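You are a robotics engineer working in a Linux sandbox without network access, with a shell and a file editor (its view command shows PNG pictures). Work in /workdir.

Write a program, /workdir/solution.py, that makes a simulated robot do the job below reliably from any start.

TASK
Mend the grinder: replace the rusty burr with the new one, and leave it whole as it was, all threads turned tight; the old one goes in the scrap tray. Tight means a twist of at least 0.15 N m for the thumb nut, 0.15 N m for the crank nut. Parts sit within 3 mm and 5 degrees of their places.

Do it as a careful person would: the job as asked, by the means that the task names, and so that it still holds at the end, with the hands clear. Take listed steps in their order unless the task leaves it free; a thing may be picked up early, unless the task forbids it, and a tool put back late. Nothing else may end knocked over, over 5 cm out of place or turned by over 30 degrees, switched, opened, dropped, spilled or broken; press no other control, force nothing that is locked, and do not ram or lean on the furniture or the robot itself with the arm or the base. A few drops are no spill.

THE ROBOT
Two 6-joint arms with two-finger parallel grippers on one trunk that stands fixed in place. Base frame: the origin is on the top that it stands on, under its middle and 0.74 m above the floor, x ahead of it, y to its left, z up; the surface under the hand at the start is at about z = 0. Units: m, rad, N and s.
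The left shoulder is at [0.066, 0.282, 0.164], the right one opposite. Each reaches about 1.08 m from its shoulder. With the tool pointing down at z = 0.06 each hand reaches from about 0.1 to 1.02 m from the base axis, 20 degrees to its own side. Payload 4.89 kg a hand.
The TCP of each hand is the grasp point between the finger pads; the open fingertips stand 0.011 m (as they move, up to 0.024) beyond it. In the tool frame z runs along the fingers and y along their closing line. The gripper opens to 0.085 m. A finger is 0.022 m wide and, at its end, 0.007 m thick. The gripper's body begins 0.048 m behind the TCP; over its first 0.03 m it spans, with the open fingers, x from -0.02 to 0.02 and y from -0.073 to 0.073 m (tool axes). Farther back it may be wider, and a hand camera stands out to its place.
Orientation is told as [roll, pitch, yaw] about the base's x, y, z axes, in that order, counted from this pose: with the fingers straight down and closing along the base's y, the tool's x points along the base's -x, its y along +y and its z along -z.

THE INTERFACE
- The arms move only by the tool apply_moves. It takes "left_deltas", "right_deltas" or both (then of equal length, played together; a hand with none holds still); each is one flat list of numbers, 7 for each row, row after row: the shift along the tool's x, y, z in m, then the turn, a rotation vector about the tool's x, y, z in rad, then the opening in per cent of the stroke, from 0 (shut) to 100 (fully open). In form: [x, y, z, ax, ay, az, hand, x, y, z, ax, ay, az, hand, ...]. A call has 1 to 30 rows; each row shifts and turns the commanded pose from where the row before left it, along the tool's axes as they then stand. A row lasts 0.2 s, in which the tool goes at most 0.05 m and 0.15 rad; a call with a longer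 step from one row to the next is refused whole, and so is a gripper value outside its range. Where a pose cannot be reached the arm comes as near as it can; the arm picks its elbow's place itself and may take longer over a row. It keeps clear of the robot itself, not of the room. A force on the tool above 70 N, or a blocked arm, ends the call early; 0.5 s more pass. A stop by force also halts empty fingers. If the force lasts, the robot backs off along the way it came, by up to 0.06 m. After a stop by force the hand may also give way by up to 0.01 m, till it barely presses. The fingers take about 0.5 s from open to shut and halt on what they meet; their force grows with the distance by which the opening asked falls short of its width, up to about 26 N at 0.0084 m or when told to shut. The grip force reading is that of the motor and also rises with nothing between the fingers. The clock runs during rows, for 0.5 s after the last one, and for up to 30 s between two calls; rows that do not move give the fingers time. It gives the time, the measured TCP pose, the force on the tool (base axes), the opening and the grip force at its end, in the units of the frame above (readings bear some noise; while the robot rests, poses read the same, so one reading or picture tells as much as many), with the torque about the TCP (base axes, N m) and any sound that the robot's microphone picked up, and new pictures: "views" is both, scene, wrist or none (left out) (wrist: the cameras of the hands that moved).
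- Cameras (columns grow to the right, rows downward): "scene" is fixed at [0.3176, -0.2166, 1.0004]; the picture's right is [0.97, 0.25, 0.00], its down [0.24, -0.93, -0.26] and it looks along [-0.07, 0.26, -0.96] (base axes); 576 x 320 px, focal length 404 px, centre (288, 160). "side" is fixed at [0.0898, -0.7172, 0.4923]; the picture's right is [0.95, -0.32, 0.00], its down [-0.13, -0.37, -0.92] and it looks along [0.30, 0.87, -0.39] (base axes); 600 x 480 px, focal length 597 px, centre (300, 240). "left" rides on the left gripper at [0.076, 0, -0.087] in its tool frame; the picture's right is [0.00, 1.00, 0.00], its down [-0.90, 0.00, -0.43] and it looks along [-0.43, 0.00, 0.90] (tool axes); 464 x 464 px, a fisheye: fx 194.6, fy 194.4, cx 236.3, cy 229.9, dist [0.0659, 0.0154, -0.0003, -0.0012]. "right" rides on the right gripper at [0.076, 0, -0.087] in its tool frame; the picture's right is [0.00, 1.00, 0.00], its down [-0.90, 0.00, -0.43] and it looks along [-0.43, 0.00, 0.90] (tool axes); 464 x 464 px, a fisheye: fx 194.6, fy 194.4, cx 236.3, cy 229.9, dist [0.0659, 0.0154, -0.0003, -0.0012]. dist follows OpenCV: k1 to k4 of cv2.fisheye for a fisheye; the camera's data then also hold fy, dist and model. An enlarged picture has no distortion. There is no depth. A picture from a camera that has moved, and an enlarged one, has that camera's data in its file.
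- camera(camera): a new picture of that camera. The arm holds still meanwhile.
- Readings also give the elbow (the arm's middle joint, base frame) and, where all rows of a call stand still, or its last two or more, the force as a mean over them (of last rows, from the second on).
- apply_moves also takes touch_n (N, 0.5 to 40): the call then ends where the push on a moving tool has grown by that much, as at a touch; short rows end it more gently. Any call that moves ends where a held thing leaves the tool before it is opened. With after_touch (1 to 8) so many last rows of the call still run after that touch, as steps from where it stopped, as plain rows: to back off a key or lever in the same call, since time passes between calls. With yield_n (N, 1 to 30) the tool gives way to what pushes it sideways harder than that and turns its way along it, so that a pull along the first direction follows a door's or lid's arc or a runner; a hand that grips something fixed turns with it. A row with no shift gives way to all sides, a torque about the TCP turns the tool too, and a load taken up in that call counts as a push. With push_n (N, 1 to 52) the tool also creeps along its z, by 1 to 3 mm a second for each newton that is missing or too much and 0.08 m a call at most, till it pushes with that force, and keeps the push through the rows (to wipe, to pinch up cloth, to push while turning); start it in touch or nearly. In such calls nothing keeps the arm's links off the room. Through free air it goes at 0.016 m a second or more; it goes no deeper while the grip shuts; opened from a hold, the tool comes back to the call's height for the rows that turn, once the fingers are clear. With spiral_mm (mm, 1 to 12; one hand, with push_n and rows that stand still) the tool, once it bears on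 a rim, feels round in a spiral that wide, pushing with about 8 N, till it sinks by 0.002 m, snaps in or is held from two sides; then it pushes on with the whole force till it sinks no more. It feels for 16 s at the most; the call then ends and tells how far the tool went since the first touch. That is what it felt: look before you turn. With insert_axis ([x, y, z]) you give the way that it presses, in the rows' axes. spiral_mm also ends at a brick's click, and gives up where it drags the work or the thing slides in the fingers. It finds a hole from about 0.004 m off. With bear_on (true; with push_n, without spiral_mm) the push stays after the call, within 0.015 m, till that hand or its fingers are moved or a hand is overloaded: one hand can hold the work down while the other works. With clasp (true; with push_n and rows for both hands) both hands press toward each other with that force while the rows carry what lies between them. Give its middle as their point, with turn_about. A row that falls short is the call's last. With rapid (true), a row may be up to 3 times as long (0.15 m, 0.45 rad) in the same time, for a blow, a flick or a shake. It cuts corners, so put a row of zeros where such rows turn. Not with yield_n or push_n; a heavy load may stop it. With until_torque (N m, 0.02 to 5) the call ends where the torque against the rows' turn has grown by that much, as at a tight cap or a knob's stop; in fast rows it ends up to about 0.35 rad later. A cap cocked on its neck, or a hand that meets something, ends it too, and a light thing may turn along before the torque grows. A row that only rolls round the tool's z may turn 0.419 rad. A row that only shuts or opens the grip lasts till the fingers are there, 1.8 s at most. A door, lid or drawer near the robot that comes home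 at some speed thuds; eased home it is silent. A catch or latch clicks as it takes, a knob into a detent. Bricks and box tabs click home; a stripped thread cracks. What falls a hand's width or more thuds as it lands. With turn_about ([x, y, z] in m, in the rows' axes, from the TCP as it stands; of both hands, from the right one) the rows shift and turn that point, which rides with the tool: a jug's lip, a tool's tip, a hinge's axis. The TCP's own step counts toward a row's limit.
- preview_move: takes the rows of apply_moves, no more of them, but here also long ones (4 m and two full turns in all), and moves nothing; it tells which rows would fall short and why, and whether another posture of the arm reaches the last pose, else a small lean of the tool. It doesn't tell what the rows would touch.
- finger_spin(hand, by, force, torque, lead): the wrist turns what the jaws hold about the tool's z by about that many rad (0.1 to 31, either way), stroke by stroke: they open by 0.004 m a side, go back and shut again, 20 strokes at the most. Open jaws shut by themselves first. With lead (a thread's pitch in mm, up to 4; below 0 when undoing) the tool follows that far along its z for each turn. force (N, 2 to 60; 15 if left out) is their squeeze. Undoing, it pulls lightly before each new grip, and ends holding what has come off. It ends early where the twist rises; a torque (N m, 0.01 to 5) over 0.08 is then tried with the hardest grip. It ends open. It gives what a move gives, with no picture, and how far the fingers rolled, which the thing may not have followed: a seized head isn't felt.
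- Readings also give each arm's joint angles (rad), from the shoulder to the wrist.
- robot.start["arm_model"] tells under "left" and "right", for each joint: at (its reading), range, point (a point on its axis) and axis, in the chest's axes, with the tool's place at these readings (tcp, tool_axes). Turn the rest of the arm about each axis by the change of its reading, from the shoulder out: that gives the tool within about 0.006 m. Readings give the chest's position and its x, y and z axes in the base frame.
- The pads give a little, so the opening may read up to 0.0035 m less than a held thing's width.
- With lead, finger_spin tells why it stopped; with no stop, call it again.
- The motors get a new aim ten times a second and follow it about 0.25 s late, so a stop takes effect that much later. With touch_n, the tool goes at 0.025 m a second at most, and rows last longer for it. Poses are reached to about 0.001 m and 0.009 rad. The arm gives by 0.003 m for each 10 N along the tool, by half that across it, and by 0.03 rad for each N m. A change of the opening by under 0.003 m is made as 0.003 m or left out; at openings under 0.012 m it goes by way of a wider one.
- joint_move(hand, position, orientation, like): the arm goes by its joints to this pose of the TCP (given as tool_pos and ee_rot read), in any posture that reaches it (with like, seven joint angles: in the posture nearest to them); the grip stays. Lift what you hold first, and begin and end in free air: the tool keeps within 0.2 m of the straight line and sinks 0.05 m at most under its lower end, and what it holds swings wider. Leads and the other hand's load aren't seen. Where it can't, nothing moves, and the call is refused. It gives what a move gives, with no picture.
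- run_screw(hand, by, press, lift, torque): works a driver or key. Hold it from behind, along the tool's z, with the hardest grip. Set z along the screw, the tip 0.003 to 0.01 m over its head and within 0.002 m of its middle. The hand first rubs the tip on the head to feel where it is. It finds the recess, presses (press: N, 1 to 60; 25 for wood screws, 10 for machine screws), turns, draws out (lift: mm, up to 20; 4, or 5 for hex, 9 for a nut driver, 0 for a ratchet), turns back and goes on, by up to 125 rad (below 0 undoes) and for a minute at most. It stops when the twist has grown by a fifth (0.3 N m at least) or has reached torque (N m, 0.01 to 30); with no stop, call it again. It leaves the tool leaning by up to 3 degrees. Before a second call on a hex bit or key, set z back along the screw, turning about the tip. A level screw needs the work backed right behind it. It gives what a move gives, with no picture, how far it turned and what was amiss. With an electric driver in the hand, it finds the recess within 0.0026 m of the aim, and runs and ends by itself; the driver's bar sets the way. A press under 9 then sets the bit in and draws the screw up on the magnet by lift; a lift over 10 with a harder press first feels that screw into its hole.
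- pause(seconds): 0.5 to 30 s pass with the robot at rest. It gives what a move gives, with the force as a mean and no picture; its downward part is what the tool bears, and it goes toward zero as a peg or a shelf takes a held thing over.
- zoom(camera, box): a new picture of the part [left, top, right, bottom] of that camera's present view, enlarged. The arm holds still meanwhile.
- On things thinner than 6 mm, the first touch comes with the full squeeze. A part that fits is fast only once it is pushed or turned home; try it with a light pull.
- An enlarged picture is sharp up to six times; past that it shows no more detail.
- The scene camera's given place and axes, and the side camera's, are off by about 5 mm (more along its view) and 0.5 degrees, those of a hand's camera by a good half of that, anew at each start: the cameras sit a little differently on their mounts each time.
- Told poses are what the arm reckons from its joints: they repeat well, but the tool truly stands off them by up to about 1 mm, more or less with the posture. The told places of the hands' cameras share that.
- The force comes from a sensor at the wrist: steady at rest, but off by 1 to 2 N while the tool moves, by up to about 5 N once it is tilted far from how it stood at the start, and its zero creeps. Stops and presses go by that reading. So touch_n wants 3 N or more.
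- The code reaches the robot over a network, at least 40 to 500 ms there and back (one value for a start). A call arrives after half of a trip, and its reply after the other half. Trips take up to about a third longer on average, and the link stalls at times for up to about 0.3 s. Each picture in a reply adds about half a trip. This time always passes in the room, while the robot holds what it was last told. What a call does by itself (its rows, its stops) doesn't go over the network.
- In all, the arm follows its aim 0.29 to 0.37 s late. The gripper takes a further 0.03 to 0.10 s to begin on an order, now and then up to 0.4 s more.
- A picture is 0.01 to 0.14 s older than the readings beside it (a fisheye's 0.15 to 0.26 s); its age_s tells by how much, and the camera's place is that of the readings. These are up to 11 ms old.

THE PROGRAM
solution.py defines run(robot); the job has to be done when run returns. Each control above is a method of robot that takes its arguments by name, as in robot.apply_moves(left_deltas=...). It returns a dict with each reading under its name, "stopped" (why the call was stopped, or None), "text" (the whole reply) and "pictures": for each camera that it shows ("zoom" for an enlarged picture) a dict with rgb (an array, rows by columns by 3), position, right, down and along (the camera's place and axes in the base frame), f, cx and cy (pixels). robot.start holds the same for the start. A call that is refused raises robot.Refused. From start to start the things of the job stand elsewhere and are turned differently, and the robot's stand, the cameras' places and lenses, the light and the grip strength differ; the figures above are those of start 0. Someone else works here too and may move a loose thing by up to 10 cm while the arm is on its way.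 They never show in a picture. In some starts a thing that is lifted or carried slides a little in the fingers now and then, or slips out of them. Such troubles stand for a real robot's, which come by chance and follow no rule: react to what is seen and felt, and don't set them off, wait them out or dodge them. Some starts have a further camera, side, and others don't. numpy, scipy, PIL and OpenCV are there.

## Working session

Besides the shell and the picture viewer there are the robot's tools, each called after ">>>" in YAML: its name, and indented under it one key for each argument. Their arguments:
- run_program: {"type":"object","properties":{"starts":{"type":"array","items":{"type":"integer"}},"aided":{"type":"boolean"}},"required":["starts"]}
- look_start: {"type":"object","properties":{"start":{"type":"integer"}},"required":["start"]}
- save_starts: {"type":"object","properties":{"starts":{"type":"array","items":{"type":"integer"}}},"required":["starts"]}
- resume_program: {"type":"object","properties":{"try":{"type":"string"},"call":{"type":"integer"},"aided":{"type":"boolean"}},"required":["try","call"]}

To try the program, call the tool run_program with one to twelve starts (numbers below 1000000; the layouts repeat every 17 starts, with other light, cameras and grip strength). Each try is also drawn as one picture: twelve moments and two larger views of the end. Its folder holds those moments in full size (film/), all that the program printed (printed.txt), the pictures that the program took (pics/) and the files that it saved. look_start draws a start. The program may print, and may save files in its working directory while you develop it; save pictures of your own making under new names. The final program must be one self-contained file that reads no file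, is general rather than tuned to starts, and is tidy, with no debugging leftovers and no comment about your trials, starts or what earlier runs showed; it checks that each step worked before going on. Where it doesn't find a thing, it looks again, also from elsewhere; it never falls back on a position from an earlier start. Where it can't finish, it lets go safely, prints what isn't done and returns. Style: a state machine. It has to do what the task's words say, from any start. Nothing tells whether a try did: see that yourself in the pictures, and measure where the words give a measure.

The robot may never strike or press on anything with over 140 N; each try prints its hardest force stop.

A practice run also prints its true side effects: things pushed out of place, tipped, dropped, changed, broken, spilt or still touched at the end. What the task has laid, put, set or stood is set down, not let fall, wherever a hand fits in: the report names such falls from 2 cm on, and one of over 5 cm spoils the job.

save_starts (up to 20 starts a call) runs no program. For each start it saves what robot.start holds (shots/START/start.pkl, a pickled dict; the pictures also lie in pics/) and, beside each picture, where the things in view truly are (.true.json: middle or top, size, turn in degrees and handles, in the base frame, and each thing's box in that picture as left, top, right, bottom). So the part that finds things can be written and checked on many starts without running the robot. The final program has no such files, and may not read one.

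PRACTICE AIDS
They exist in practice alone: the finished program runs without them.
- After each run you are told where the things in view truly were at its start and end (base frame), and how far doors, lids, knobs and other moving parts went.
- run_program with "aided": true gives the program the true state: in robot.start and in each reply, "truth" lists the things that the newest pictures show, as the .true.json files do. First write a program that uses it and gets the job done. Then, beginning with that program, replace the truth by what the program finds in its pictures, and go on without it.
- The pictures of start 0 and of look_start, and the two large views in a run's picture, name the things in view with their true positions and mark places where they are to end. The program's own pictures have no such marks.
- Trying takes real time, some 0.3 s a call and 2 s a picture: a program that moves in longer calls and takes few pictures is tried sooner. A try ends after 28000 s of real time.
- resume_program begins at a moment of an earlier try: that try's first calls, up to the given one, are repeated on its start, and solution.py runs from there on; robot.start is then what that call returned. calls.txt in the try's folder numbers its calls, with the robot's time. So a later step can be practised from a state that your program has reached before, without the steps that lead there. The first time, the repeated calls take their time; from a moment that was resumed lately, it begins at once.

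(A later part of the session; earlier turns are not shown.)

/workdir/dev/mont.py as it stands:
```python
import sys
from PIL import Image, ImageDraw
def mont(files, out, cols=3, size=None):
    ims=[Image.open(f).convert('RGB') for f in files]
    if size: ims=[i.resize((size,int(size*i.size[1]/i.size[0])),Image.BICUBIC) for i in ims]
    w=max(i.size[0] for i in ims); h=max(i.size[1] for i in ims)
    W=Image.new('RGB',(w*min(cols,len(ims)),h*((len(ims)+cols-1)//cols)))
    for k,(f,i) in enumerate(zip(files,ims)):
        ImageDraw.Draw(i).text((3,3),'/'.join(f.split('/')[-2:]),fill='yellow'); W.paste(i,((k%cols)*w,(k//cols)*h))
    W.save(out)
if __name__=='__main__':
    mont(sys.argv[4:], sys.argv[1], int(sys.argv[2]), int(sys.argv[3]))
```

View /workdir/runs/036_start12/film.png

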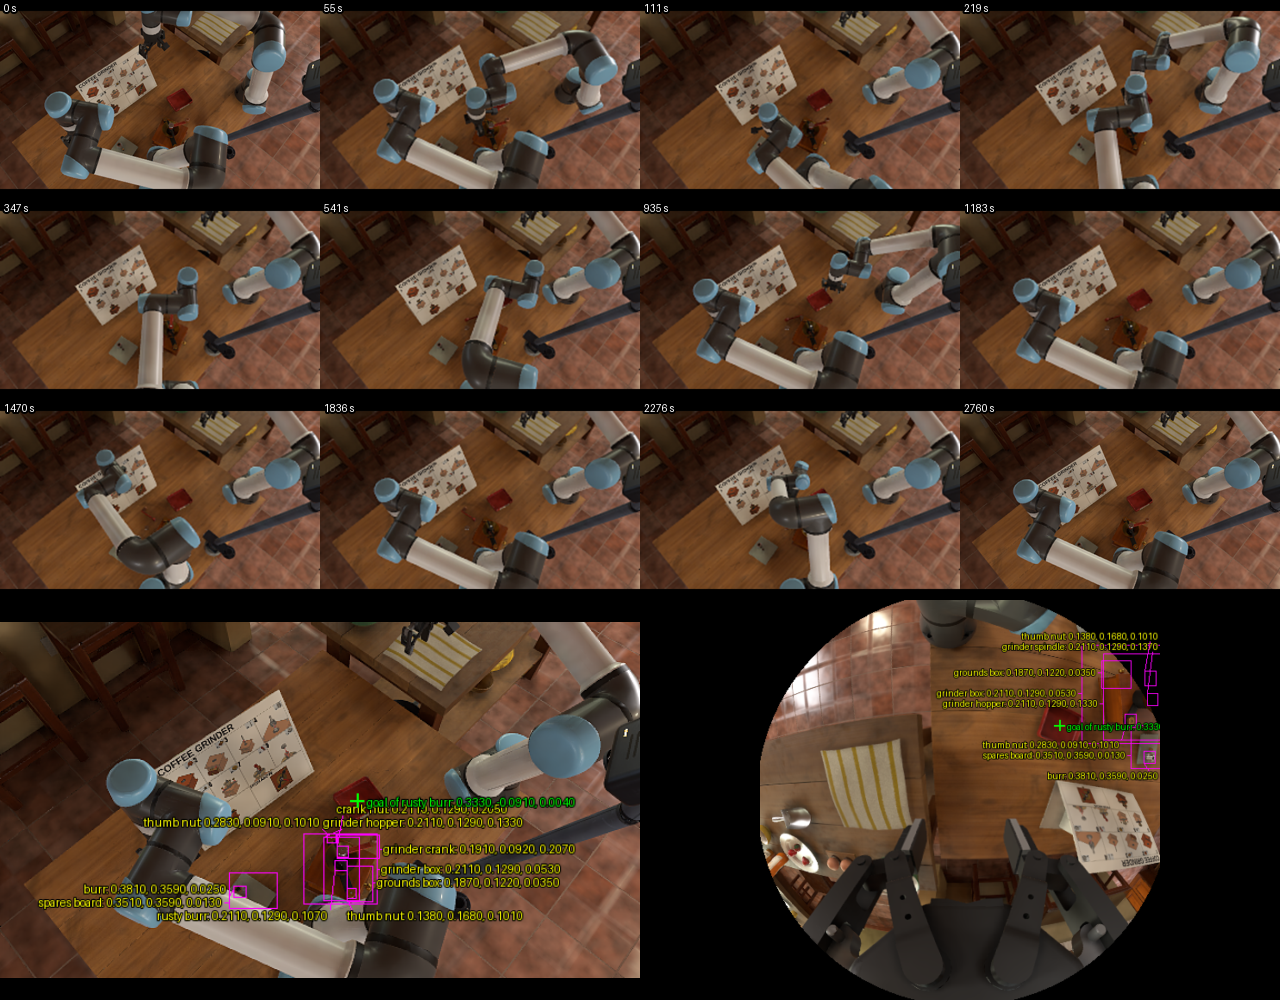

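```bash
cd /workdir && grep -v "stroke\|comes_free\|wring\|cpu" runs/036_start12/log.txt | awk '/18 MAKE_ROOM/{f=1} f' | cut -c1-170 | head -42; ls runs/036_start12/v | grep -E "^0(25[2-7]|449|47[2-7]|51[0-4]|52[0-3]|56[4-7])"; cd runs/036_start12/v; python3 /workdir/dev/mont.py /workdir/tmp/m.png 3 420 0257_crank.jpg 0449_crank.jpg 0477_crank.jpg 0514_crank.jpg 0523_crank.jpg 0567_crank.jpg
```

```text
[586 1655s] ===== 18 MAKE_ROOM crank
[592 1698s] ===== 19 SEARCH crank
[599 1712s] resolve crank m=0.53 [303.2 -57.2  11.2] yaw 75.8 tilt 99.2  | T [0.399, 0.102, 0.012] 9.0 91
[602 1739s] suspects [ 0.3041 -0.0555] ['[ 0.358 -0.049  0.012] 0.51', '[ 0.304 -0.058  0.014] 0.49', '[ 0.341 -0.046  0.009] 0.49']
[609 1758s] resolve crank m=0.54 [351.1 -48.4  13.4] yaw 165.8 tilt 92.6  | T [0.399, 0.102, 0.012] 9.0 91
[616 1802s] resolve crank m=0.39 [303.8 -55.6  18.2] yaw 75.3 tilt 91.2  | T [0.399, 0.102, 0.012] 9.0 91
[620 1842s] suspects [ 0.24 -0.04] ['[ 0.302 -0.057  0.013] 0.49', '[ 0.293 -0.096  0.01 ] 0.47']
[623 1862s] suspects [ 0.4  -0.04] ['[0.326 0.029 0.01 ] 0.50', '[ 0.35  -0.048  0.01 ] 0.49', '[ 0.359 -0.05   0.012] 0.46']
[627 1877s] suspects [ 0.24 -0.2 ] ['[ 0.316 -0.136  0.011] 0.45', '[ 0.305 -0.105  0.041] 0.42']
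[630 1887s] suspects [ 0.4 -0.2] ['[ 0.366 -0.112  0.011] 0.47', '[ 0.323 -0.138  0.013] 0.42']
[637 1904s] resolve crank m=0.31 [324.6  28.6  19.1] yaw -90.0 tilt 90.1  | T [0.399, 0.102, 0.012] 9.0 91
[644 1947s] resolve crank m=0.38 [ 364.6 -104.3   44.5] yaw -107.9 tilt 87.2  | T [0.399, 0.102, 0.012] 9.0 91
[650 1984s] resolve crank m=0.35 [297.  -84.1  18.1] yaw 78.9 tilt 94.5  | T [0.399, 0.102, 0.012] 9.0 91
[656 2020s] resolve crank m=0.57 [369.7 -97.7  14.5] yaw 76.0 tilt 93.9  | T [0.399, 0.102, 0.012] 9.0 91
[662 2056s] resolve crank m=0.56 [ 318.8 -141.    17.8] yaw -13.5 tilt 94.8  | T [0.399, 0.102, 0.012] 9.0 91
[666 2096s] suspects [0.24 0.12] []
[669 2117s] suspects [0.4  0.12] ['[0.395 0.1   0.009] 0.51', '[0.416 0.103 0.01 ] 0.45']
[672 2126s] suspects [ 0.08 -0.04] []
[675 2136s] suspects [ 0.56 -0.04] ['[ 0.585 -0.074  0.01 ] 0.47']
[679 2152s] suspects [ 0.08 -0.2 ] []
[683 2168s] suspects [0.08 0.12] ['[0.125 0.111 0.108] 0.43']
[687 2194s] suspects [ 0.56 -0.2 ] []
[691 2210s] suspects [0.56 0.12] []
[697 2223s] resolve crank m=0.67 [399.  101.5   9.8] yaw 9.0 tilt 94.6  | T [0.399, 0.102, 0.012] 9.0 91
[697 2223s] ===== 20 STAND_UP crank
[702 2264s] crank m=0.72 [398.2 103.6  10.9] yaw 10.6 tilt 90.7 d=[-0.9  1.1 -2.4] | T [0.399, 0.102, 0.012] 9.0 91
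[719 2287s] held crank m=0.76 [399.7 100.4  39.5] yaw -21.9 tilt 0.6 d=[-0.6 -0.2 -2. ] | T [0.4, 0.1, 0.041] -21.0 1
[727 2297s]   lower -> -1.8 mm
[731 2300s] crank m=0.82 [401.2 100.1  18.9] yaw -21.8 tilt 4.0 d=[ 0.7  0.3 -0.8] | T [0.402, 0.1, 0.02] -21.0 3
[731 2300s] ===== 21 SEARCH crank
[737 2310s] resolve crank m=0.78 [401.2 100.5  19.4] yaw -21.1 tilt 3.1  | T [0.402, 0.1, 0.02] -21.0 3
[737 2310s] ===== 22 PUT_ON crank
[740 2344s] box m=0.74 [211.4 129.4   0.2] yaw 152.0 tilt 0.0 d=[ 0.3 -0.1  0.2] | T [0.211, 0.129, 0.053] -73.0 0
[743 2348s] spindle m=0.65 [210.5 129.5 209.1] yaw -49.7 tilt 0.0 d=[-0.7 -0.4  0.1] | T [0.21, 0.13, 0.137] -52.0 0
[747 2353s] crank m=0.72 [401.9 100.4  19.3] yaw -20.7 tilt 3.6 d=[ 0.5 -0.4 -1.4] | T [0.402, 0.1, 0.02] -21.0 3
[762 2374s] held crank m=0.71 [238.   96.1 251.6] yaw -50.3 tilt 1.4 d=[ 1.2 -0.4 -1.5] | T [0.238, 0.096, 0.253] -50.0 1
[771 2386s]   lower -> -0.5 mm
[775 2390s] crank m=0.70 [239.   94.9 203.1] yaw -51.7 tilt 7.9 d=[ 1.7 -1.1  1.4] | T [0.239, 0.095, 0.203] -52.0 7
[775 2390s] ===== 23 FIT_CRANK_NUT crank nut
[775 2390s] ===== 24 START_CRANK_NUT crank nut
[778 2397s] box m=0.74 [211.1 129.1   0.2] yaw 152.1 tilt 0.0 d=[-0.3 -0.3  0.2] | T [0.211, 0.129, 0.053] -73.0 0
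[781 2401s] crank m=0.77 [236.8  97.  207.7] yaw -50.8 tilt 0.1 d=[-1.6  1.2 -1.3] | T [0.239, 0.095, 0.203] -52.0 7
0254.pkl
0257.pkl
0257_crank.jpg
0257_crank.pose
0449.pkl
0449_crank.jpg
0449_crank.pose
0474.pkl
0477.pkl
0477_crank.jpg
0477_crank.pose
0511.pkl
0514.pkl
0514_crank.jpg
0514_crank.pose
0520.pkl
0523.pkl
0523_crank.jpg
0523_crank.pose
0564.pkl
0567.pkl
0567_crank.jpg
0567_crank.pose
```

View /workdir/tmp/m.png

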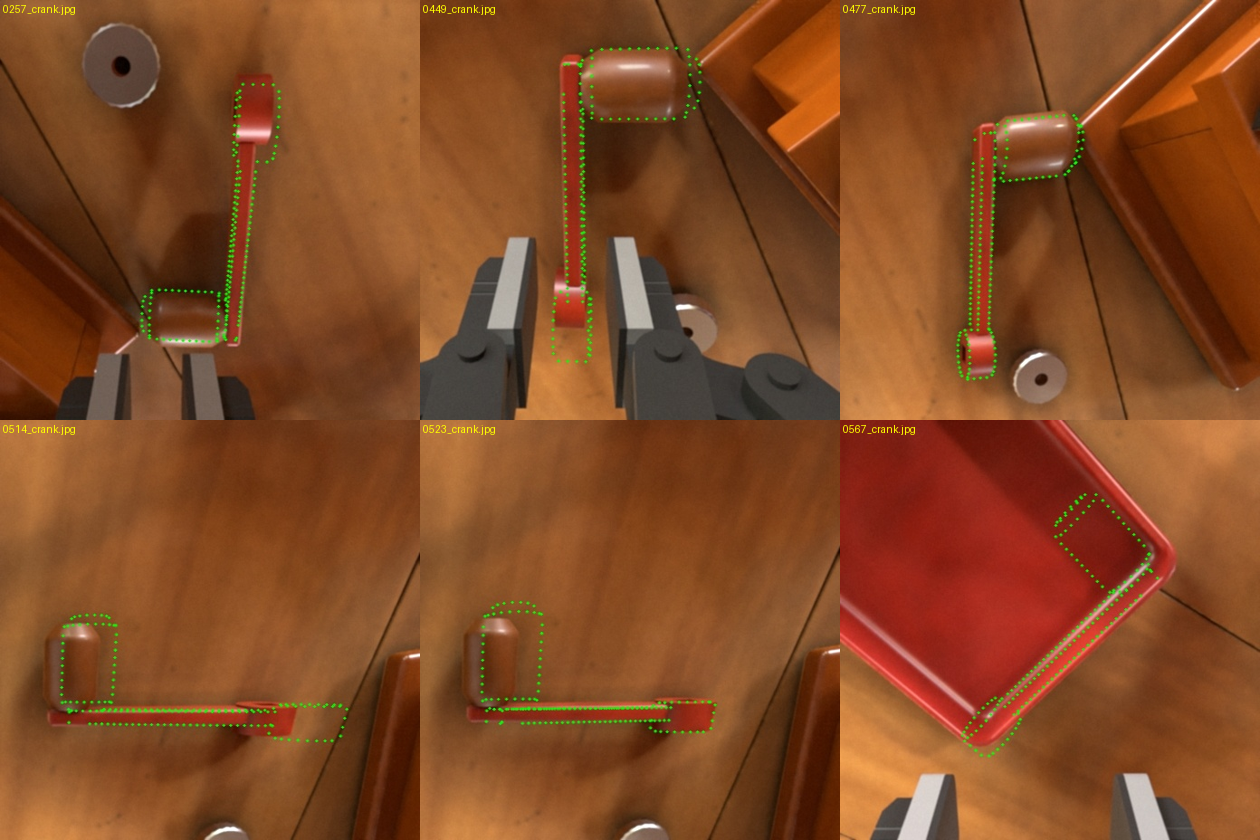

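```bash
cd /workdir && cat src/55_sight.py; sed -n 1,40p src/60_eyes.py; sed -n 140,255p src/60_eyes.py
```

```text
# ---------------------------------------------------------------- finding things

FLAT = (0.003, 0.003, 0.0005, 0.002, 0.002, 0.05)
FIRM = (0.002, 0.002, 0.002, 0.04, 0.04, 0.05)
LOOSE = (0.003, 0.003, 0.003, 0.09, 0.09, 0.09)
WIDE_WINDOWS = (14, 11, 8, 6, 4, 3, 2.5, 2.5)


def best_of(fits):
    """Of (pose, match) pairs, the one that matches best."""
    return max(fits, key=lambda pair: pair[1])


def fit(shape, view, guess, radius, yaws=(0.0,), freedom=FLAT, cell=0.0005, count=2):
    """Search round a guessed pose, turned by each of the yaws, and refine: (pose, match)."""
    attitude = Pose(np.zeros(3), guess.R)
    places = search(view.outline(shape, guess).placed(attitude), view, guess.p, radius, yaws, cell, count, 4 * cell)
    return best_of(refine(shape, [view], place @ attitude, freedom) for place, _ in places)


def spot(part, view, attitudes, centre, radius, count):
    """Likely poses of a part that lies in one of these attitudes on the level of centre: (pose, score)."""
    cell = max(0.0008, part.size / 45)
    found = []
    for axes in [axes @ rotation(UP * spin) for axes in attitudes
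                 for spin in turns(part.period, 3 if part in BURRS and 0.4 < abs(axes[2, 2]) < 0.99 else 1)]:
        lying = part.lying(axes, centre)
        middle = lying.apply(part.middle)
        about_middle = lying.shifted(-middle)
        outline = part.shape.seen_from(about_middle.inverse().apply(vec(0.001, 0, 0.25))).placed(about_middle)
        period = part.period if abs(axes[2, 2]) > 0.99 else TURN
        yaws = turns(period, max(1, round(period * part.size / cell / 4)))
        places = search(outline, view, middle, radius, yaws, cell, count, 5 * cell, all_round=True)
        found += [(place @ about_middle, score) for place, score in places]
    return sorted(found, key=lambda pair: -pair[1])


def resolve(part, views, guess, possible):
    """The pose of a part that lies anyhow near the guess, from two close views: (pose, match).

    Poses that pass the test possible come first, and of like matches the one that explains more edges.
    """
    if part.period in (TURN, TURN / 2):
        tilts = [(x, y) for y in (-60, -30, 0, 30, 60) for x in range(0, 360 if part is CRANK else 181, 30)]
    else:
        tilts = [(x, 0) for x in range(15, 180, 15)]
    middle = guess.apply(part.middle)
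    level = at_height(middle, part.foot(guess))
    starts = [pose for pose, _ in spot(part, views[0], part.rests, level, 0.012, 1)]
    starts += [pose for pose, _ in spot(part, views[0], tipped(*tilts), level, 0.012, 1)[:5]]
    freedom = (0.003, 0.003, 0.003, 0.15, 0.15, 0.15)
    fits = []
    for start in starts:
        pose, _ = refine(part.shape, views[:1], start, (0.003, 0.003, 0.003, 0.05, 0.05, 0.05))
        ray = unit(views[0].pose.p - pose.apply(part.middle))
        rises = [pose.shifted(ray * rise) for rise in np.arange(-0.024, 0.049, 0.004)]
        pose = max(rises, key=lambda risen: refine(part.shape, views[1:], risen, (0.001,) * 3 + (0.02,) * 3, (8, 4))[1])
        fits.append(refine(part.shape, views, pose, freedom, WIDE_WINDOWS))

    def merit(found):
        edges = len(views[0].outline(part.shape, found[0]).points)
        return (found[1] + 0.2 * possible(found[0])) * edges ** 0.25

    pose, _ = max(fits, key=merit)
    spins = turns(part.period, 6 if part in BURRS else 1)
    return best_of(refine(part.shape, views, pose.spun(spin), freedom) for spin in spins)


def grounded(part, pose, view):
    """A part that is about on the table is slid along the line of sight to rest on it."""
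    if part.foot(pose) > 0.003:
        return pose
    ray = view.pose.p - pose.apply(part.middle)
    return pose.shifted(-part.foot(pose) * ray / ray[2])


def nearest_twin(pose, other, period):
    """The pose, turned by its symmetry to lie nearest to the other one."""
    yaw = (pose.inverse() @ other).yaw
    return pose.spun(yaw - wrap(yaw, period) if period else yaw)


def solve_mounting(sightings, guess):
    """A hand camera's mounting error, and a point's place, from views of that point at a known height."""
    def unpack(x):
        return Pose(x[:3] * 0.004, rotation(x[3:6] * 0.005)), guess + x[6:] * [0.01, 0.01, 0.0001]

    def misfit(x):
        correction, point = unpack(x)
        errors = [image_plane((camera @ correction).inverse().apply(point)) - image_plane(local)
                  for camera, local in sightings]
        return np.concatenate([np.ravel(errors) / 0.001, x])

    solution = least_squares(misfit, np.zeros(9))
    return (*unpack(solution.x), float(np.abs(solution.fun[:-9]).max()) * 0.001)


# ---------------------------------------------------------------- looking

LOOKOUTS = [{'right': tool_pose((0.38, -0.12, 0.38), 0), 'left': tool_pose((0.38, 0.18, 0.38), 0)},
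            {'right': tool_pose((0.32, -0.26, 0.38), -0.5), 'left': tool_pose((0.32, 0.3, 0.38), 0.5)},
            {'right': tool_pose((0.46, 0.0, 0.42), 0.4), 'left': tool_pose((0.46, 0.08, 0.42), -0.4)}]
CALIBRATION_VIEWS = [(2.1, (0.05, 0.03, 0.05)), (2.1, (0, 0, 0.05)), (0, (0, 0, 0.05)), (0, (0, 0, 0.1)),
                     (0, (0.076, 0, 0.06)), (-2.1, (0, 0, 0.05)), (-2.1, (0.05, -0.03, 0.05))]
SURE = 0.5
TILE = 0.16
TILES = [vec(x, y, 0) for x in np.arange(0.08, 0.6, TILE) for y in np.arange(-0.36, 0.7, TILE)]


class Eyes:
    """Finds and measures things with the hand cameras, and keeps the scene up to date."""

    def __init__(self, scene, arms):
        self.scene, self.poses, self.arms = scene, scene.poses, arms
        self.lookouts = itertools.cycle(LOOKOUTS)

    @staticmethod
    def accept(name, pose, match, least):
        if match < least:
            raise Trouble(f'the {name} is not seen where it should be')
        return pose

    def look(self, point, height, size, arm=None):
        """An enlarged picture from above, by that arm if it has room, else by the nearer one: (arm, view)."""
        first = arm or self.arms[int(point[1] < -0.05)]
        try:
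            return first, first.look_down(point, height, size)
        except NoRoom:
            return first.other, first.other.look_down(point, height, size)

    # the large things

    def outline(self, thing):
        """A large thing's edges as seen from above; for the box, with what is mounted on it."""
        if thing is not BOX:
        """Measure how a hand camera sits, by looking at the crank nut from all round."""
        nut_pose = Pose.upright(self.poses[CRANK_NUT].p)
        neutral, sightings = arm.neutral_yaw(nut_pose.p), []
        for turn, offset in CALIBRATION_VIEWS:
            arm.travel(tool_pose(nut_pose.spun(neutral + turn).apply(offset), neutral + turn))
            view = arm.picture(nut_pose.p, 0.025)
            ray = unit(nut_pose.p - view.pose.p)
            seen, match = best_of(fit(CRANK_NUT.shape, view, nut_pose.shifted(depth * ray), 0.015,
                                      freedom=(0.003, 0.003, 0.004, 0, 0, 0), count=1) for depth in around(0, 0.012, 5))
            if match > 0.45:
                sightings.append((view.told, view.pose.inverse().apply(seen.p)))
        if len(sightings) < 5:
            raise Trouble(f'the {arm.side} camera does not see the crank nut well')
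        correction, nut_top, error = solve_mounting(sightings, nut_pose.p)
        if error > 0.006:
            raise Trouble(f'the views of the {arm.side} camera do not agree')
        arm.correction = correction
        self.poses[CRANK_NUT] = Pose.upright(nut_top)

    # the parts

    def sight(self, arm, part, freedom=None):
        """Measure a part again from where the hand stands."""
        guess = self.poses[part]
        freedom = freedom or (LOOSE if part is CRANK else FLAT if guess.tilt < 0.02 else FIRM)
        view = arm.picture(guess.apply(part.shape.points), 0.012)
        yaws = around(0, 0.16, 9) if part.period else (0,)
        pose, match = best_of([refine(part.shape, [view], guess, freedom, WIDE_WINDOWS),
                               fit(part.shape, view, guess, 0.01, yaws, freedom)])
        self.accept(part.name, pose, match, 0.4)
        self.poses[part] = nearest_twin(grounded(part, pose, view), guess, part.period)

    def measure_load(self, arm):
        """See how the load sits in the fingers, where it may have slid or swung."""
        part, guess = arm.load, arm.pose @ arm.hold
        view = arm.picture(guess.apply(part.shape.points), 0.008)
        starts = [guess.shifted(arm.pose.R @ vec(x, 0, 0) + UP * z)
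                  for x in around(0, 0.003, 3) for z in (0.003, 0, -0.003, -0.007)]
        pose, match = max((refine(part.shape, [view], start, LOOSE, WIDE_WINDOWS) for start in starts),
                          key=lambda found: found[1] - 12 * math.dist(found[0].p, guess.p))
        self.poses[part] = nearest_twin(self.accept(f'held {part.name}', pose, match, 0.35), guess, part.period)
        arm.hold = arm.pose.inverse() @ self.poses[part]

    def possible(self, part, pose, slack=0.0):
        """Whether a part could lie there: not sunk into anything, and not just some of another part that is known."""
        middle = pose.apply(part.middle)
        dot, core = np.append(middle, 0)[None], pose.apply(part.core) + np.outer(around(0, 0.003, 3), UP)
        others = [thing for thing in self.poses if isinstance(thing, Part) and thing is not part]
        floor = BOX_TOP if self.scene.over(BOX, middle, -0.008) else 0.0
        propped = self.scene.room(placed(part.spheres, pose), [part]) < 0.008
        return (floor - 0.003 - slack < part.foot(pose) and (propped or part.foot(pose) < 0.003 + slack)
                and min(gap(dot, FIXTURES), gap_to_chairs(dot), self.scene.room(dot, set(self.poses) - {LEAFLET})) > 0
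                and not any(other.fills(self.poses[other], core) for other in others)
                and all(math.dist(middle, self.poses[other].apply(other.middle)) > 0.012 for other in others
                        if not {part, other} & {CRANK, HOPPER}))

    def inspect(self, part, guess):
        """Look closely from two places for a part that lies anyhow near the guess: (pose, how sure)."""
        middle, size = guess.apply(part.middle), part.size + 0.016
        try:
            arm, view = self.look(middle, 0.15 + part.size, size)
            aside = [arm.aim.shifted(0.07 * heading(bearing(view.pose.p - middle) + turn) + UP * z)
                     for z in (0, 0.05) for turn in (math.pi, 2.3, -2.3, 1.57, -1.57, 0.8, -0.8, 0)]
            arm.travel(choose(aside, arm.room_to_pass, 'second place to look from'))
        except NoRoom:
            return guess, 0.0
        views = view, arm.picture(middle, size)
        pose, _ = resolve(part, views, guess, partial(self.possible, part))
        sureness = np.mean([all_round_match(part.shape, view, pose) for view in views])
        return grounded(part, pose, view), sureness * self.possible(part, pose, 0.07 * part.size)

    def confirm(self, part, guess, expected=True):
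        """Whether the part is near the guess, where it is then noted. Less proof is needed of what is expected."""
        pose, sureness = self.inspect(part, guess)
        as_expected = expected and math.dist(pose.p, guess.p) < 0.005 and pose.axis @ guess.axis > 0.97
        if sureness < (0.32 if as_expected else SURE):
            return False
        self.poses[part] = nearest_twin(pose, guess, part.period)
        return True

    def suspects(self, part, centre, radius):
        """Poses near the centre at which something looks like the part: (pose, match)."""
        levels = [0.0] + [BOARD_TOP] * self.scene.over(BOARD, centre, radius)
        if self.scene.over(BOX, centre, radius):
            levels += [BOX_TOP] + [BURR_TOP] * (part in NUTS)
            levels += [HOPPER_RIM] * (HOPPER in self.scene.mounted and part is CRANK)
        try:
            _, view = self.look(centre, 0.32, radius + 0.5 * part.size + 0.01)
        except NoRoom:
            return []
        attitudes = part.rests + tipped((25, 0)) * (part not in (CRANK, HOPPER))
        poses = [refine(part.shape, [view], pose, (0.002, 0.002, 0.002, 0.08, 0.08, 0.08))[0] for level in levels
                 for pose, _ in spot(part, view, attitudes, at_height(centre, level), radius, 6)]
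        fits = [(pose, all_round_match(part.shape, view, pose)) for pose in poses]
        return [(pose, match) for pose, match in fits if match > 0.42 and self.possible(part, pose, 0.004)]

    def hunt(self, part, last):
        """Search the table for a part, outward from its last pose; true if it is found.

        The more of the table has been seen, the less proof is asked of the best find.
        """
        near = at_height(last.apply(part.middle), 0)
        tiles = sorted(TILES, key=lambda tile: flat_distance(tile, near))
        tried, best, sureness = [], None, 0.0
        for batch, enough in (([near], 0.44), (tiles[:4], 0.42), (tiles[4:12], 0.4), (tiles[12:], 0.35)):
            suspects = [suspect for tile in batch for suspect in self.suspects(part, tile, 0.6 * TILE)]
            limit = len(tried) + 1 + min(len(batch), 4)
            for pose, _ in sorted(suspects, key=lambda pair: -pair[1]):
                middle = pose.apply(part.middle)
                if sureness < SURE and len(tried) < limit and all(math.dist(middle, place) > 0.01 for place in tried):
                    tried.append(middle)
                    best, sureness = best_of([(best, sureness), self.inspect(part, pose)])
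            if sureness >= enough:
                self.poses[part] = nearest_twin(best, last, part.period)
                return True
        return False
```

```bash
cd /workdir; sed -n '460,466p' runs/036_start12/trace.txt | cut -c1-190; ls -t dev | head -12; cat dev/vt.py; cat dev/t32.py; cat src/30_parts.py
```

```text
460 apply_moves {'left_deltas': 1} t=1266.9 l [0.3617, 0.1022, 0.0409] [-0.018, 0.07, 1.112] F[0.1, 0.1, 0.4] T[0.0, 0.01, -0.01] w0.0187 q1.573 | r [0.4197, -0.3795, 0.399] [0.0, -0.003, 0.
461 pause {'seconds': 0.5} t=1268.0 l [0.3617, 0.1022, 0.0409] [-0.018, 0.07, 1.112] F[0.0, 0.0, 0.6] T[0.01, -0.01, 0.0] w0.0187 q1.573 | r [0.4197, -0.3796, 0.399] [0.0, -0.003, 0.002] F[-
462 apply_moves {'left_deltas': 1} t=1268.9 l [0.3612, 0.1017, 0.041] [-0.018, 0.07, 1.112] F[0.6, -0.4, 0.4] T[0.06, 0.08, 0.0] w0.0187 q1.574 | r [0.4197, -0.3795, 0.399] [0.0, -0.003, 0.0
463 pause {'seconds': 0.5} t=1269.9 l [0.3612, 0.1017, 0.041] [-0.018, 0.07, 1.112] F[0.2, 0.0, 0.7] T[0.01, 0.02, 0.0] w0.0187 q1.574 | r [0.4197, -0.3795, 0.399] [0.0, -0.003, 0.002] F[-0.
464 apply_moves {'left_deltas': 1} t=1270.8 l [0.3612, 0.1017, 0.041] [-0.018, 0.07, 1.112] F[0.3, -0.2, 0.5] T[0.03, 0.04, -0.01] w0.0187 q1.574 | r [0.4197, -0.3795, 0.399] [0.0, -0.003, 0
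465 apply_moves {'left_deltas': 1} t=1272.1 l [0.3617, 0.1015, 0.0437] [-0.019, 0.068, 1.114] F[-0.3, -0.4, 3.7] T[0.09, 0.08, -0.02] w0.0 q1.576 | r [0.4197, -0.3795, 0.399] [0.0, -0.003, 0
466 apply_moves {'left_deltas': 1} t=1273.2 l [0.3622, 0.1014, 0.0441] [-0.017, 0.068, 1.114] F[0.0, 0.3, 4.8] T[0.06, 0.05, 0.0] w0.0121 q1.576 | r [0.4197, -0.3795, 0.3991] [0.0, -0.003, 0
x_play4.py
debug.py
x_play3.py
x_play2.py
x_play.py
unused.py
mcroute.py
dry.py
mcwhy.py
mcplot.py
mc.py
t32.py
import pickle,glob,sys,json,os
for f in sorted(glob.glob('/workdir/src/*.py')): exec(compile(open(f).read(),f,'exec'))
from PIL import Image, ImageDraw
np.set_printoptions(precision=4,suppress=True,linewidth=160)
def load(f,corr=ORIGIN):
    pic,L=pickle.load(open(f,'rb')); v=View(pic,corr); v.L=L; v.pic=pic; return v
def draw(view,outs,scale=1,gain=1.5,label=''):
    im=np.clip(view.rgb*gain,0,255).astype(np.uint8); im=cv2.resize(im,None,fx=scale,fy=scale,interpolation=cv2.INTER_CUBIC)
    for o,col in zip(outs,[(0,255,0),(0,255,255),(255,0,255),(255,255,0)]*5):
        P=o.points if hasattr(o,'points') else np.atleast_2d(o)
        for u,v in (view.project(P)+0.5)*scale-0.5:
            if abs(u)<5000 and abs(v)<5000: cv2.circle(im,(int(u*16),int(v*16)),16,col,-1,cv2.LINE_AA,4)
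    cv2.putText(im,label,(3,14),0,0.5,(255,255,0)); return im
def tile(ims,cols,out='/workdir/tmp/a.png',size=None):
    if size: ims=[cv2.resize(i,(size,int(size*i.shape[0]/i.shape[1])),interpolation=cv2.INTER_AREA) for i in ims]
    h=max(i.shape[0] for i in ims); w=max(i.shape[1] for i in ims); W=np.zeros((h*((len(ims)+cols-1)//cols),w*min(cols,len(ims)),3),np.uint8)
    for k,i in enumerate(ims): W[(k//cols)*h:(k//cols)*h+i.shape[0],(k%cols)*w:(k%cols)*w+i.shape[1]]=i
    Image.fromarray(W).save(out)
def truth0(s):
    T={}
    for f in glob.glob(f'/workdir/shots/{s%17}/pics/*.true.json'):
        for t in json.load(open(f))['things']: T.setdefault(t['name'],t)
    return T
def plan(v,pose,z,x0,x1,y0,y1,ppm=4,gain=1.6,tick=5):
    """plan view in pose's frame (mm), x to the right, y up, with tick grid"""
    xs=np.arange(x0*ppm,x1*ppm)/ppm/1000; ys=np.arange(y1*ppm,y0*ppm,-1)/ppm/1000
    P=np.stack(np.broadcast_arrays(xs[None],ys[:,None],z),-1)
    im=np.clip(sample(v.rgb,v.project(pose.apply(P)))*gain,0,255).astype(np.uint8).copy()
    for x in range(-1000,1000,tick):
        for y in range(-1000,1000,tick):
            if x0<x<x1 and y0<y<y1: cv2.circle(im,((x-x0)*ppm,(y1-y)*ppm),1 if x and y else 2,(0,255,0) if x%(2*tick)==0 and y%(2*tick)==0 else (0,120,255),-1)
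    return im
def vload(f):
    """f = runs/x/v/NNNN_name.pose or NNNN.pkl"""
    d=pickle.load(open(os.path.join(os.path.dirname(f),os.path.basename(f)[:4]+'.pkl'),'rb'))
    v=View(d['pic'],Pose(*d['corr'])); v.tool=Pose(*d['tool']); v.truth=d['truth']; v.tone=d['tone']; v.side=d['side']; v.f=f
    if f.endswith('.pose'): v.fit=Pose(*pickle.load(open(f,'rb')))
    return v
def T_of(v,name,near=None):
    T=[t for t in v.truth if t['name']==name and 'centre' in t]
    if near is not None: T.sort(key=lambda t: flat_distance(t['centre'],near))
    return T[0] if T else None
def bundle(make,x0,sx,items,windows=(6,4,3,2.5,2)):
    """make(x,view,pose)->outline; items=[(view,pose,freedom)]"""
    x0=np.array(x0,float); sx=np.array(sx,float); n=len(x0); u=np.zeros(n+6*len(items))
    def pl(u,k):
        v,p,fr=items[k]; s=u[n+6*k:n+6*k+6]*fr; q=p@Pose(s[:3],rotation(s[3:])); return make(x0+u[:n]*sx,v,p).placed(q),q
    for w in windows:
        E=[nearest_edges(pl(u,k)[0],items[k][0],w) for k in range(len(items))]
        def res(u):
            r=np.concatenate([((items[k][0].project(pl(u,k)[0].points)-E[k][1])*E[k][0]).sum(1) for k in range(len(items))]); return r
        W=np.concatenate([e[2] for e in E]); r=res(u); J=np.column_stack([(res(u+.01*d)-r)/.01 for d in np.eye(len(u))]); s=np.zeros(len(u))
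        for _ in range(5):
            t=.25*W/(1+((r+J@s)/(.3*w))**2); H=J.T@(t[:,None]*J)+np.eye(len(u)); s=-np.linalg.solve(H,J.T@(t*r)+u)
        u=u+s
    print('x mm',((x0+u[:n]*sx)*1000).round(2),'\nsd  ',(np.sqrt(np.diag(np.linalg.inv(H)))[:n]*sx*1000).round(2),'match %.2f'%np.mean(W*(abs(res(u))<1.2)))
    return x0+u[:n]*sx,[pl(u,k) for k in range(len(items))]
A=__import__('sys').argv
exec(open('/workdir/dev/t26.py').read().split('def least')[0])
NN={'thumb nut':THUMB_NUTS[0],'crank nut':CRANK_NUT,'burr':NEW_BURR,'rusty burr':OLD_BURR,'grinder crank':CRANK,'grinder hopper':HOPPER}
D=[(f,p,c,t,z,R,at_height(vec(*c)+vec(.03,.02,0),0)) for f,p,c,t,z,R in D]
k=0
for f,c,t in pickle.load(open('dev/hunt_cases.pkl','rb')):
    k+=1
    if t['tilt']>60 or k%9==0: D.append((f,NN[t['name']],t['centre'],t['tilt'],t['foot_top_z'][0],.096,c))
for n in (1608,1931): D.append((f'runs/029_start42/v/{n}.pkl',THUMB_NUTS[0],(.209,.579,.013),90,0,.096,vec(.24,.52,0)))
for f,part,c,tilt,z0,R,cen in D[int(A[1])::2]:
    v=vload(f); c=vec(*c)
    if not v.inside(v.project(c),15): continue
    others=[vec(*t['centre']) for t in (v.truth or []) if 'centre' in t and ('nut' in t['name'] or 'burr' in t['name']) and flat_distance(t['centre'],c)>.01]
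    def px(a,b): return np.linalg.norm(v.project(a)-v.project(b))/v.focal[0]*.3
    def rep(L):
        h=[s for p,s in L if px(p.apply(part.middle),c)<.012]; m=[s for p,s in L if px(p.apply(part.middle),c)>.03 and all(px(p.apply(part.middle),o)>.02 for o in others)]
        return '%.2f/%.2f%s'%(max(h+[0]),max(m+[0]),' ' if max(h+[0])>max(m+[0]) else '!')
    out=[]
    for AR in (False,True):
        F=[x for lev in {0,.088 if z0>.06 else .01 if z0>.008 else 0} for x in spot(part,v,part.rests+tipped((25,0))*(part not in (CRANK,HOPPER)),at_height(cen,lev),R,6)]
        G=[refine(part.shape,[v],p,(.002,.002,.002,.08,.08,.08))[0] for p,s in F]
        out+=[rep(F),rep([(p,all_round_match(part.shape,v,p)) for p in G]),'|']
    print(f[5:-4].replace('_start','.').replace('/v/','.'),'%-9s t%3d z%.2f'%(part.name[-9:],tilt,z0),*out,flush=True)


# ---------------------------------------------------------------- the things of the job

BOX_TOP, STUD_RADIUS, STUD_TOP = 0.088, 0.082, 0.106
THUMB_NUT_TOP, BURR_TOP, HUB_TOP, SPINDLE_TOP, CRANK_NUT_TOP = 0.108, 0.122, 0.197, 0.209, 0.2115
NUT_HEIGHT, BURR_HEIGHT, HUB_HEIGHT = 0.014, 0.030, 0.012
KNOB_RADIUS, HOPPER_RIM, TRAY_FLOOR, BOARD_TOP = 0.085, 0.158, 0.004, 0.01
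PITCH, THREAD_TURNS, CRANK_DROOP = 0.001, 6.0, 0.12


def beads(a, b, radius, count):
    """A row of spheres (x, y, z, radius) from a to b."""
    return np.column_stack([np.linspace(a, b, count), np.full(count, radius)])


def tipped(*degrees):
    """Attitudes, each tipped by (about x, about y) from upright."""
    return [rotation(np.radians([x, y, 0])) for x, y in degrees]


@dataclass(frozen=True, eq=False)
class Thing:
    """What a thing looks like and the room it takes: spheres, and a block (middle, half sizes)."""
    name: str
    shape: object
    spheres: np.ndarray
    block: tuple = None


@dataclass(frozen=True, eq=False)
class Part(Thing):
    """A part of the grinder.

    width is what the fingers span at its usual grasp, period the turn after which it looks the same,
    handle (x, lower z, upper z, width) a round stretch to grip it by, pinches (x, z, closing axis, width)
    further places to grip it, and rests the ways it may lie.
    """
    width: float = 0.0
    period: float = 0.0
    handle: tuple = None
    pinches: list = ()
    rests: list = ()

    @cached_property
    def middle(self):
        return (self.shape.points.min(0) + self.shape.points.max(0)) / 2

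    @cached_property
    def size(self):
        return float(np.linalg.norm(self.shape.points - self.middle, axis=1).max())

    @cached_property
    def core(self):
        x, lower, upper, _ = self.handle
        return vec(x, 0, (lower + upper) / 2)

    def fills(self, pose, points):
        """Whether any of the points is inside it; the hopper's funnel is hollow."""
        local = pose.inverse().apply(points)
        return any(solid.holds(local).any() for solid in self.shape.solids if solid is not FUNNEL)

    def foot(self, pose):
        """The height of its lowest point."""
        return pose.apply(self.shape.points)[:, 2].min()

    def lying(self, axes, point):
        """The pose with those axes in which the part lies on a level top, its middle over that point."""
        pose = Pose(point - axes @ self.middle, axes)
        return pose.shifted(UP * (point[2] - self.foot(pose)))


def both_faces(outline, height):
    return outline + outline.placed(Pose(-UP * height, rotation(vec(math.pi, 0, 0))))


def nut(name, width):
    radius = width / 2
    shape = Shape([Turned((-NUT_HEIGHT, 0.007), (-0.009, 0.007)),
                   Turned((-0.009, radius - 0.001), (-0.008, radius), (-0.001, radius), (0, radius - 0.001))],
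                  both_faces(ring(0.0033, count=16), NUT_HEIGHT))
    return Part(name, shape, vec(0, 0, -NUT_HEIGHT / 2, radius + 0.001)[None], width=width,
                handle=(0, -0.008, -0.001, width), pinches=[(0, -NUT_HEIGHT / 2, 2, NUT_HEIGHT)],
                rests=tipped((0, 0), (90, 0), (180, 0)))


def burr(name):
    shape = Shape([Turned((-BURR_HEIGHT, 0.01775), (-0.021, 0.01775), (0, 0.0118))],
                  both_faces(rectangle(0.01264, 0.01264, count=12, sign=1), BURR_HEIGHT), 0.003, 0.0004)
    return Part(name, shape, vec(0, 0, -0.019, 0.019)[None], width=0.036, period=TURN / 4,
                handle=(0, -0.029, -0.019, 0.036), pinches=[(0, -BURR_HEIGHT / 2, 2, BURR_HEIGHT)],
                rests=tipped((0, 0), (106, 0), (180, 0)))


NOTHING = np.zeros((0, 4))
DIAGONAL = Pose.upright([0, 0, 0], math.pi / 4)
LEAFLET_SLOPE = Pose(vec(0.082, 0, 0.125), rotation(vec(0, 0.468, 0)))
FUNNEL = Turned((0, 0.0267), (0.037, 0.0267), (0.07, 0.0458))
SCREW_TIP = ring(0.003, -0.0008, 24, -1) + ring(0.0021, 0, 16)
CRANK_ARM = (line((0.015, -0.007, -0.003), (0.072, -0.007, -0.003), 14)
             + line((0.072, 0.007, -0.003), (0.015, 0.007, -0.003), 14))

BOX = Thing('box', rectangle(0.148, 0.148, BOX_TOP, count=10).placed(DIAGONAL),
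            vec((STUD_RADIUS, 0, 0.1, 0.007), (-STUD_RADIUS, 0, 0.1, 0.007)),
            (DIAGONAL.shifted(UP * BOX_TOP / 2), vec(0.078, 0.078, BOX_TOP / 2)))
SPINDLE = Thing('spindle', rectangle(0.008, 0.008, HUB_TOP - SPINDLE_TOP) + ring(0.0021, count=16),
                beads((0, 0, -0.003), (0, 0, -0.09), 0.006, 9))
HOPPER = Part('hopper',
              Shape([Block((-0.0939, -0.0116, 0), (0.0939, 0.0116, 0.006)), FUNNEL,
                     Block((-0.0463, -0.0051, 0.07), (0.0463, 0.0051, 0.074)), Turned((0.07, 0.0118), (0.09, 0.0118))],
                    ring(0.0423, 0.07, 60) + ring(0.00625, 0.088, 12), 0.004),
              np.vstack([beads((-0.085, 0, 0.006), (0.085, 0, 0.006), 0.012, 9),
                         vec((0, 0, 0.025, 0.028), (0, 0, 0.08, 0.014)),
                         np.column_stack([ring(0.033, 0.058, count=10).points, np.full(10, 0.016)])]),
              width=0.0233, period=TURN / 2, handle=(0, 0.014, 0.034, 0.0534),
              rests=tipped((0, 0), (75, 0), (150, 0)))
CRANK = Part('crank',
             Shape([Turned((-HUB_HEIGHT, 0.012), (0, 0.012)), Block((0.005, -0.007, -0.0072), (0.0913, 0.007, -0.0021)),
                    Turned((-0.0021, 0.0071), (0.0014, 0.0106), (0.0295, 0.0106), (0.033, 0.0071), x=KNOB_RADIUS)],
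                   both_faces(rectangle(0.0086, 0.0086, count=5, sign=1), HUB_HEIGHT), 0.003),
             np.vstack([vec(0, 0, -0.006, 0.013), beads((0.02, 0, -0.006), (0.07, 0, -0.006), 0.008, 5),
                        beads((KNOB_RADIUS, 0, 0.001), (KNOB_RADIUS, 0, 0.021), 0.012, 3)]),
             width=0.0139, period=TURN, handle=(KNOB_RADIUS, 0.01, 0.028, 0.0212),
             pinches=[(x, -0.0046, *way) for x in (0.045, 0.028) for way in ((1, 0.0139), (2, 0.0051))]
             + [(0, -HUB_HEIGHT / 2, 2, HUB_HEIGHT)],
             rests=tipped((0, 3), (91, 0), (-91, 0), (0, 160)))
CRANK_NUT = nut('crank nut', 0.027)
THUMB_NUTS = nut('first thumb nut', 0.0248), nut('second thumb nut', 0.0248)
NUTS = (CRANK_NUT, *THUMB_NUTS)
BURRS = OLD_BURR, NEW_BURR = burr('rusty burr'), burr('new burr')
TRAY = Thing('scrap tray', rectangle(0.13, 0.11, 0.025), NOTHING,
             (Pose.upright([0, 0, 0.0125]), vec(0.065, 0.055, 0.0125)))
BOARD = Thing('spares board', rectangle(0.12, 0.12, 0.01), beads((0, 0, 0.012), (0, 0, 0.022), 0.008, 3),
              (Pose.upright([0, 0, 0.005]), vec(0.06, 0.06, 0.005)))
LEAFLET = Thing('leaflet',
                line((0, 0.21, 0.002), (0, -0.21, 0.002), 14, -1)
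                + line((0, -0.21, 0), (0.067, -0.21, 0.132), 5, -1)
                + line((0.067, 0.21, 0.132), (0, 0.21, 0), 5, -1),
                beads((0.15, -0.15, 0), (0.15, 0.15, 0), 0.07, 4), (LEAFLET_SLOPE, vec(0.018, 0.21, 0.15)))
```

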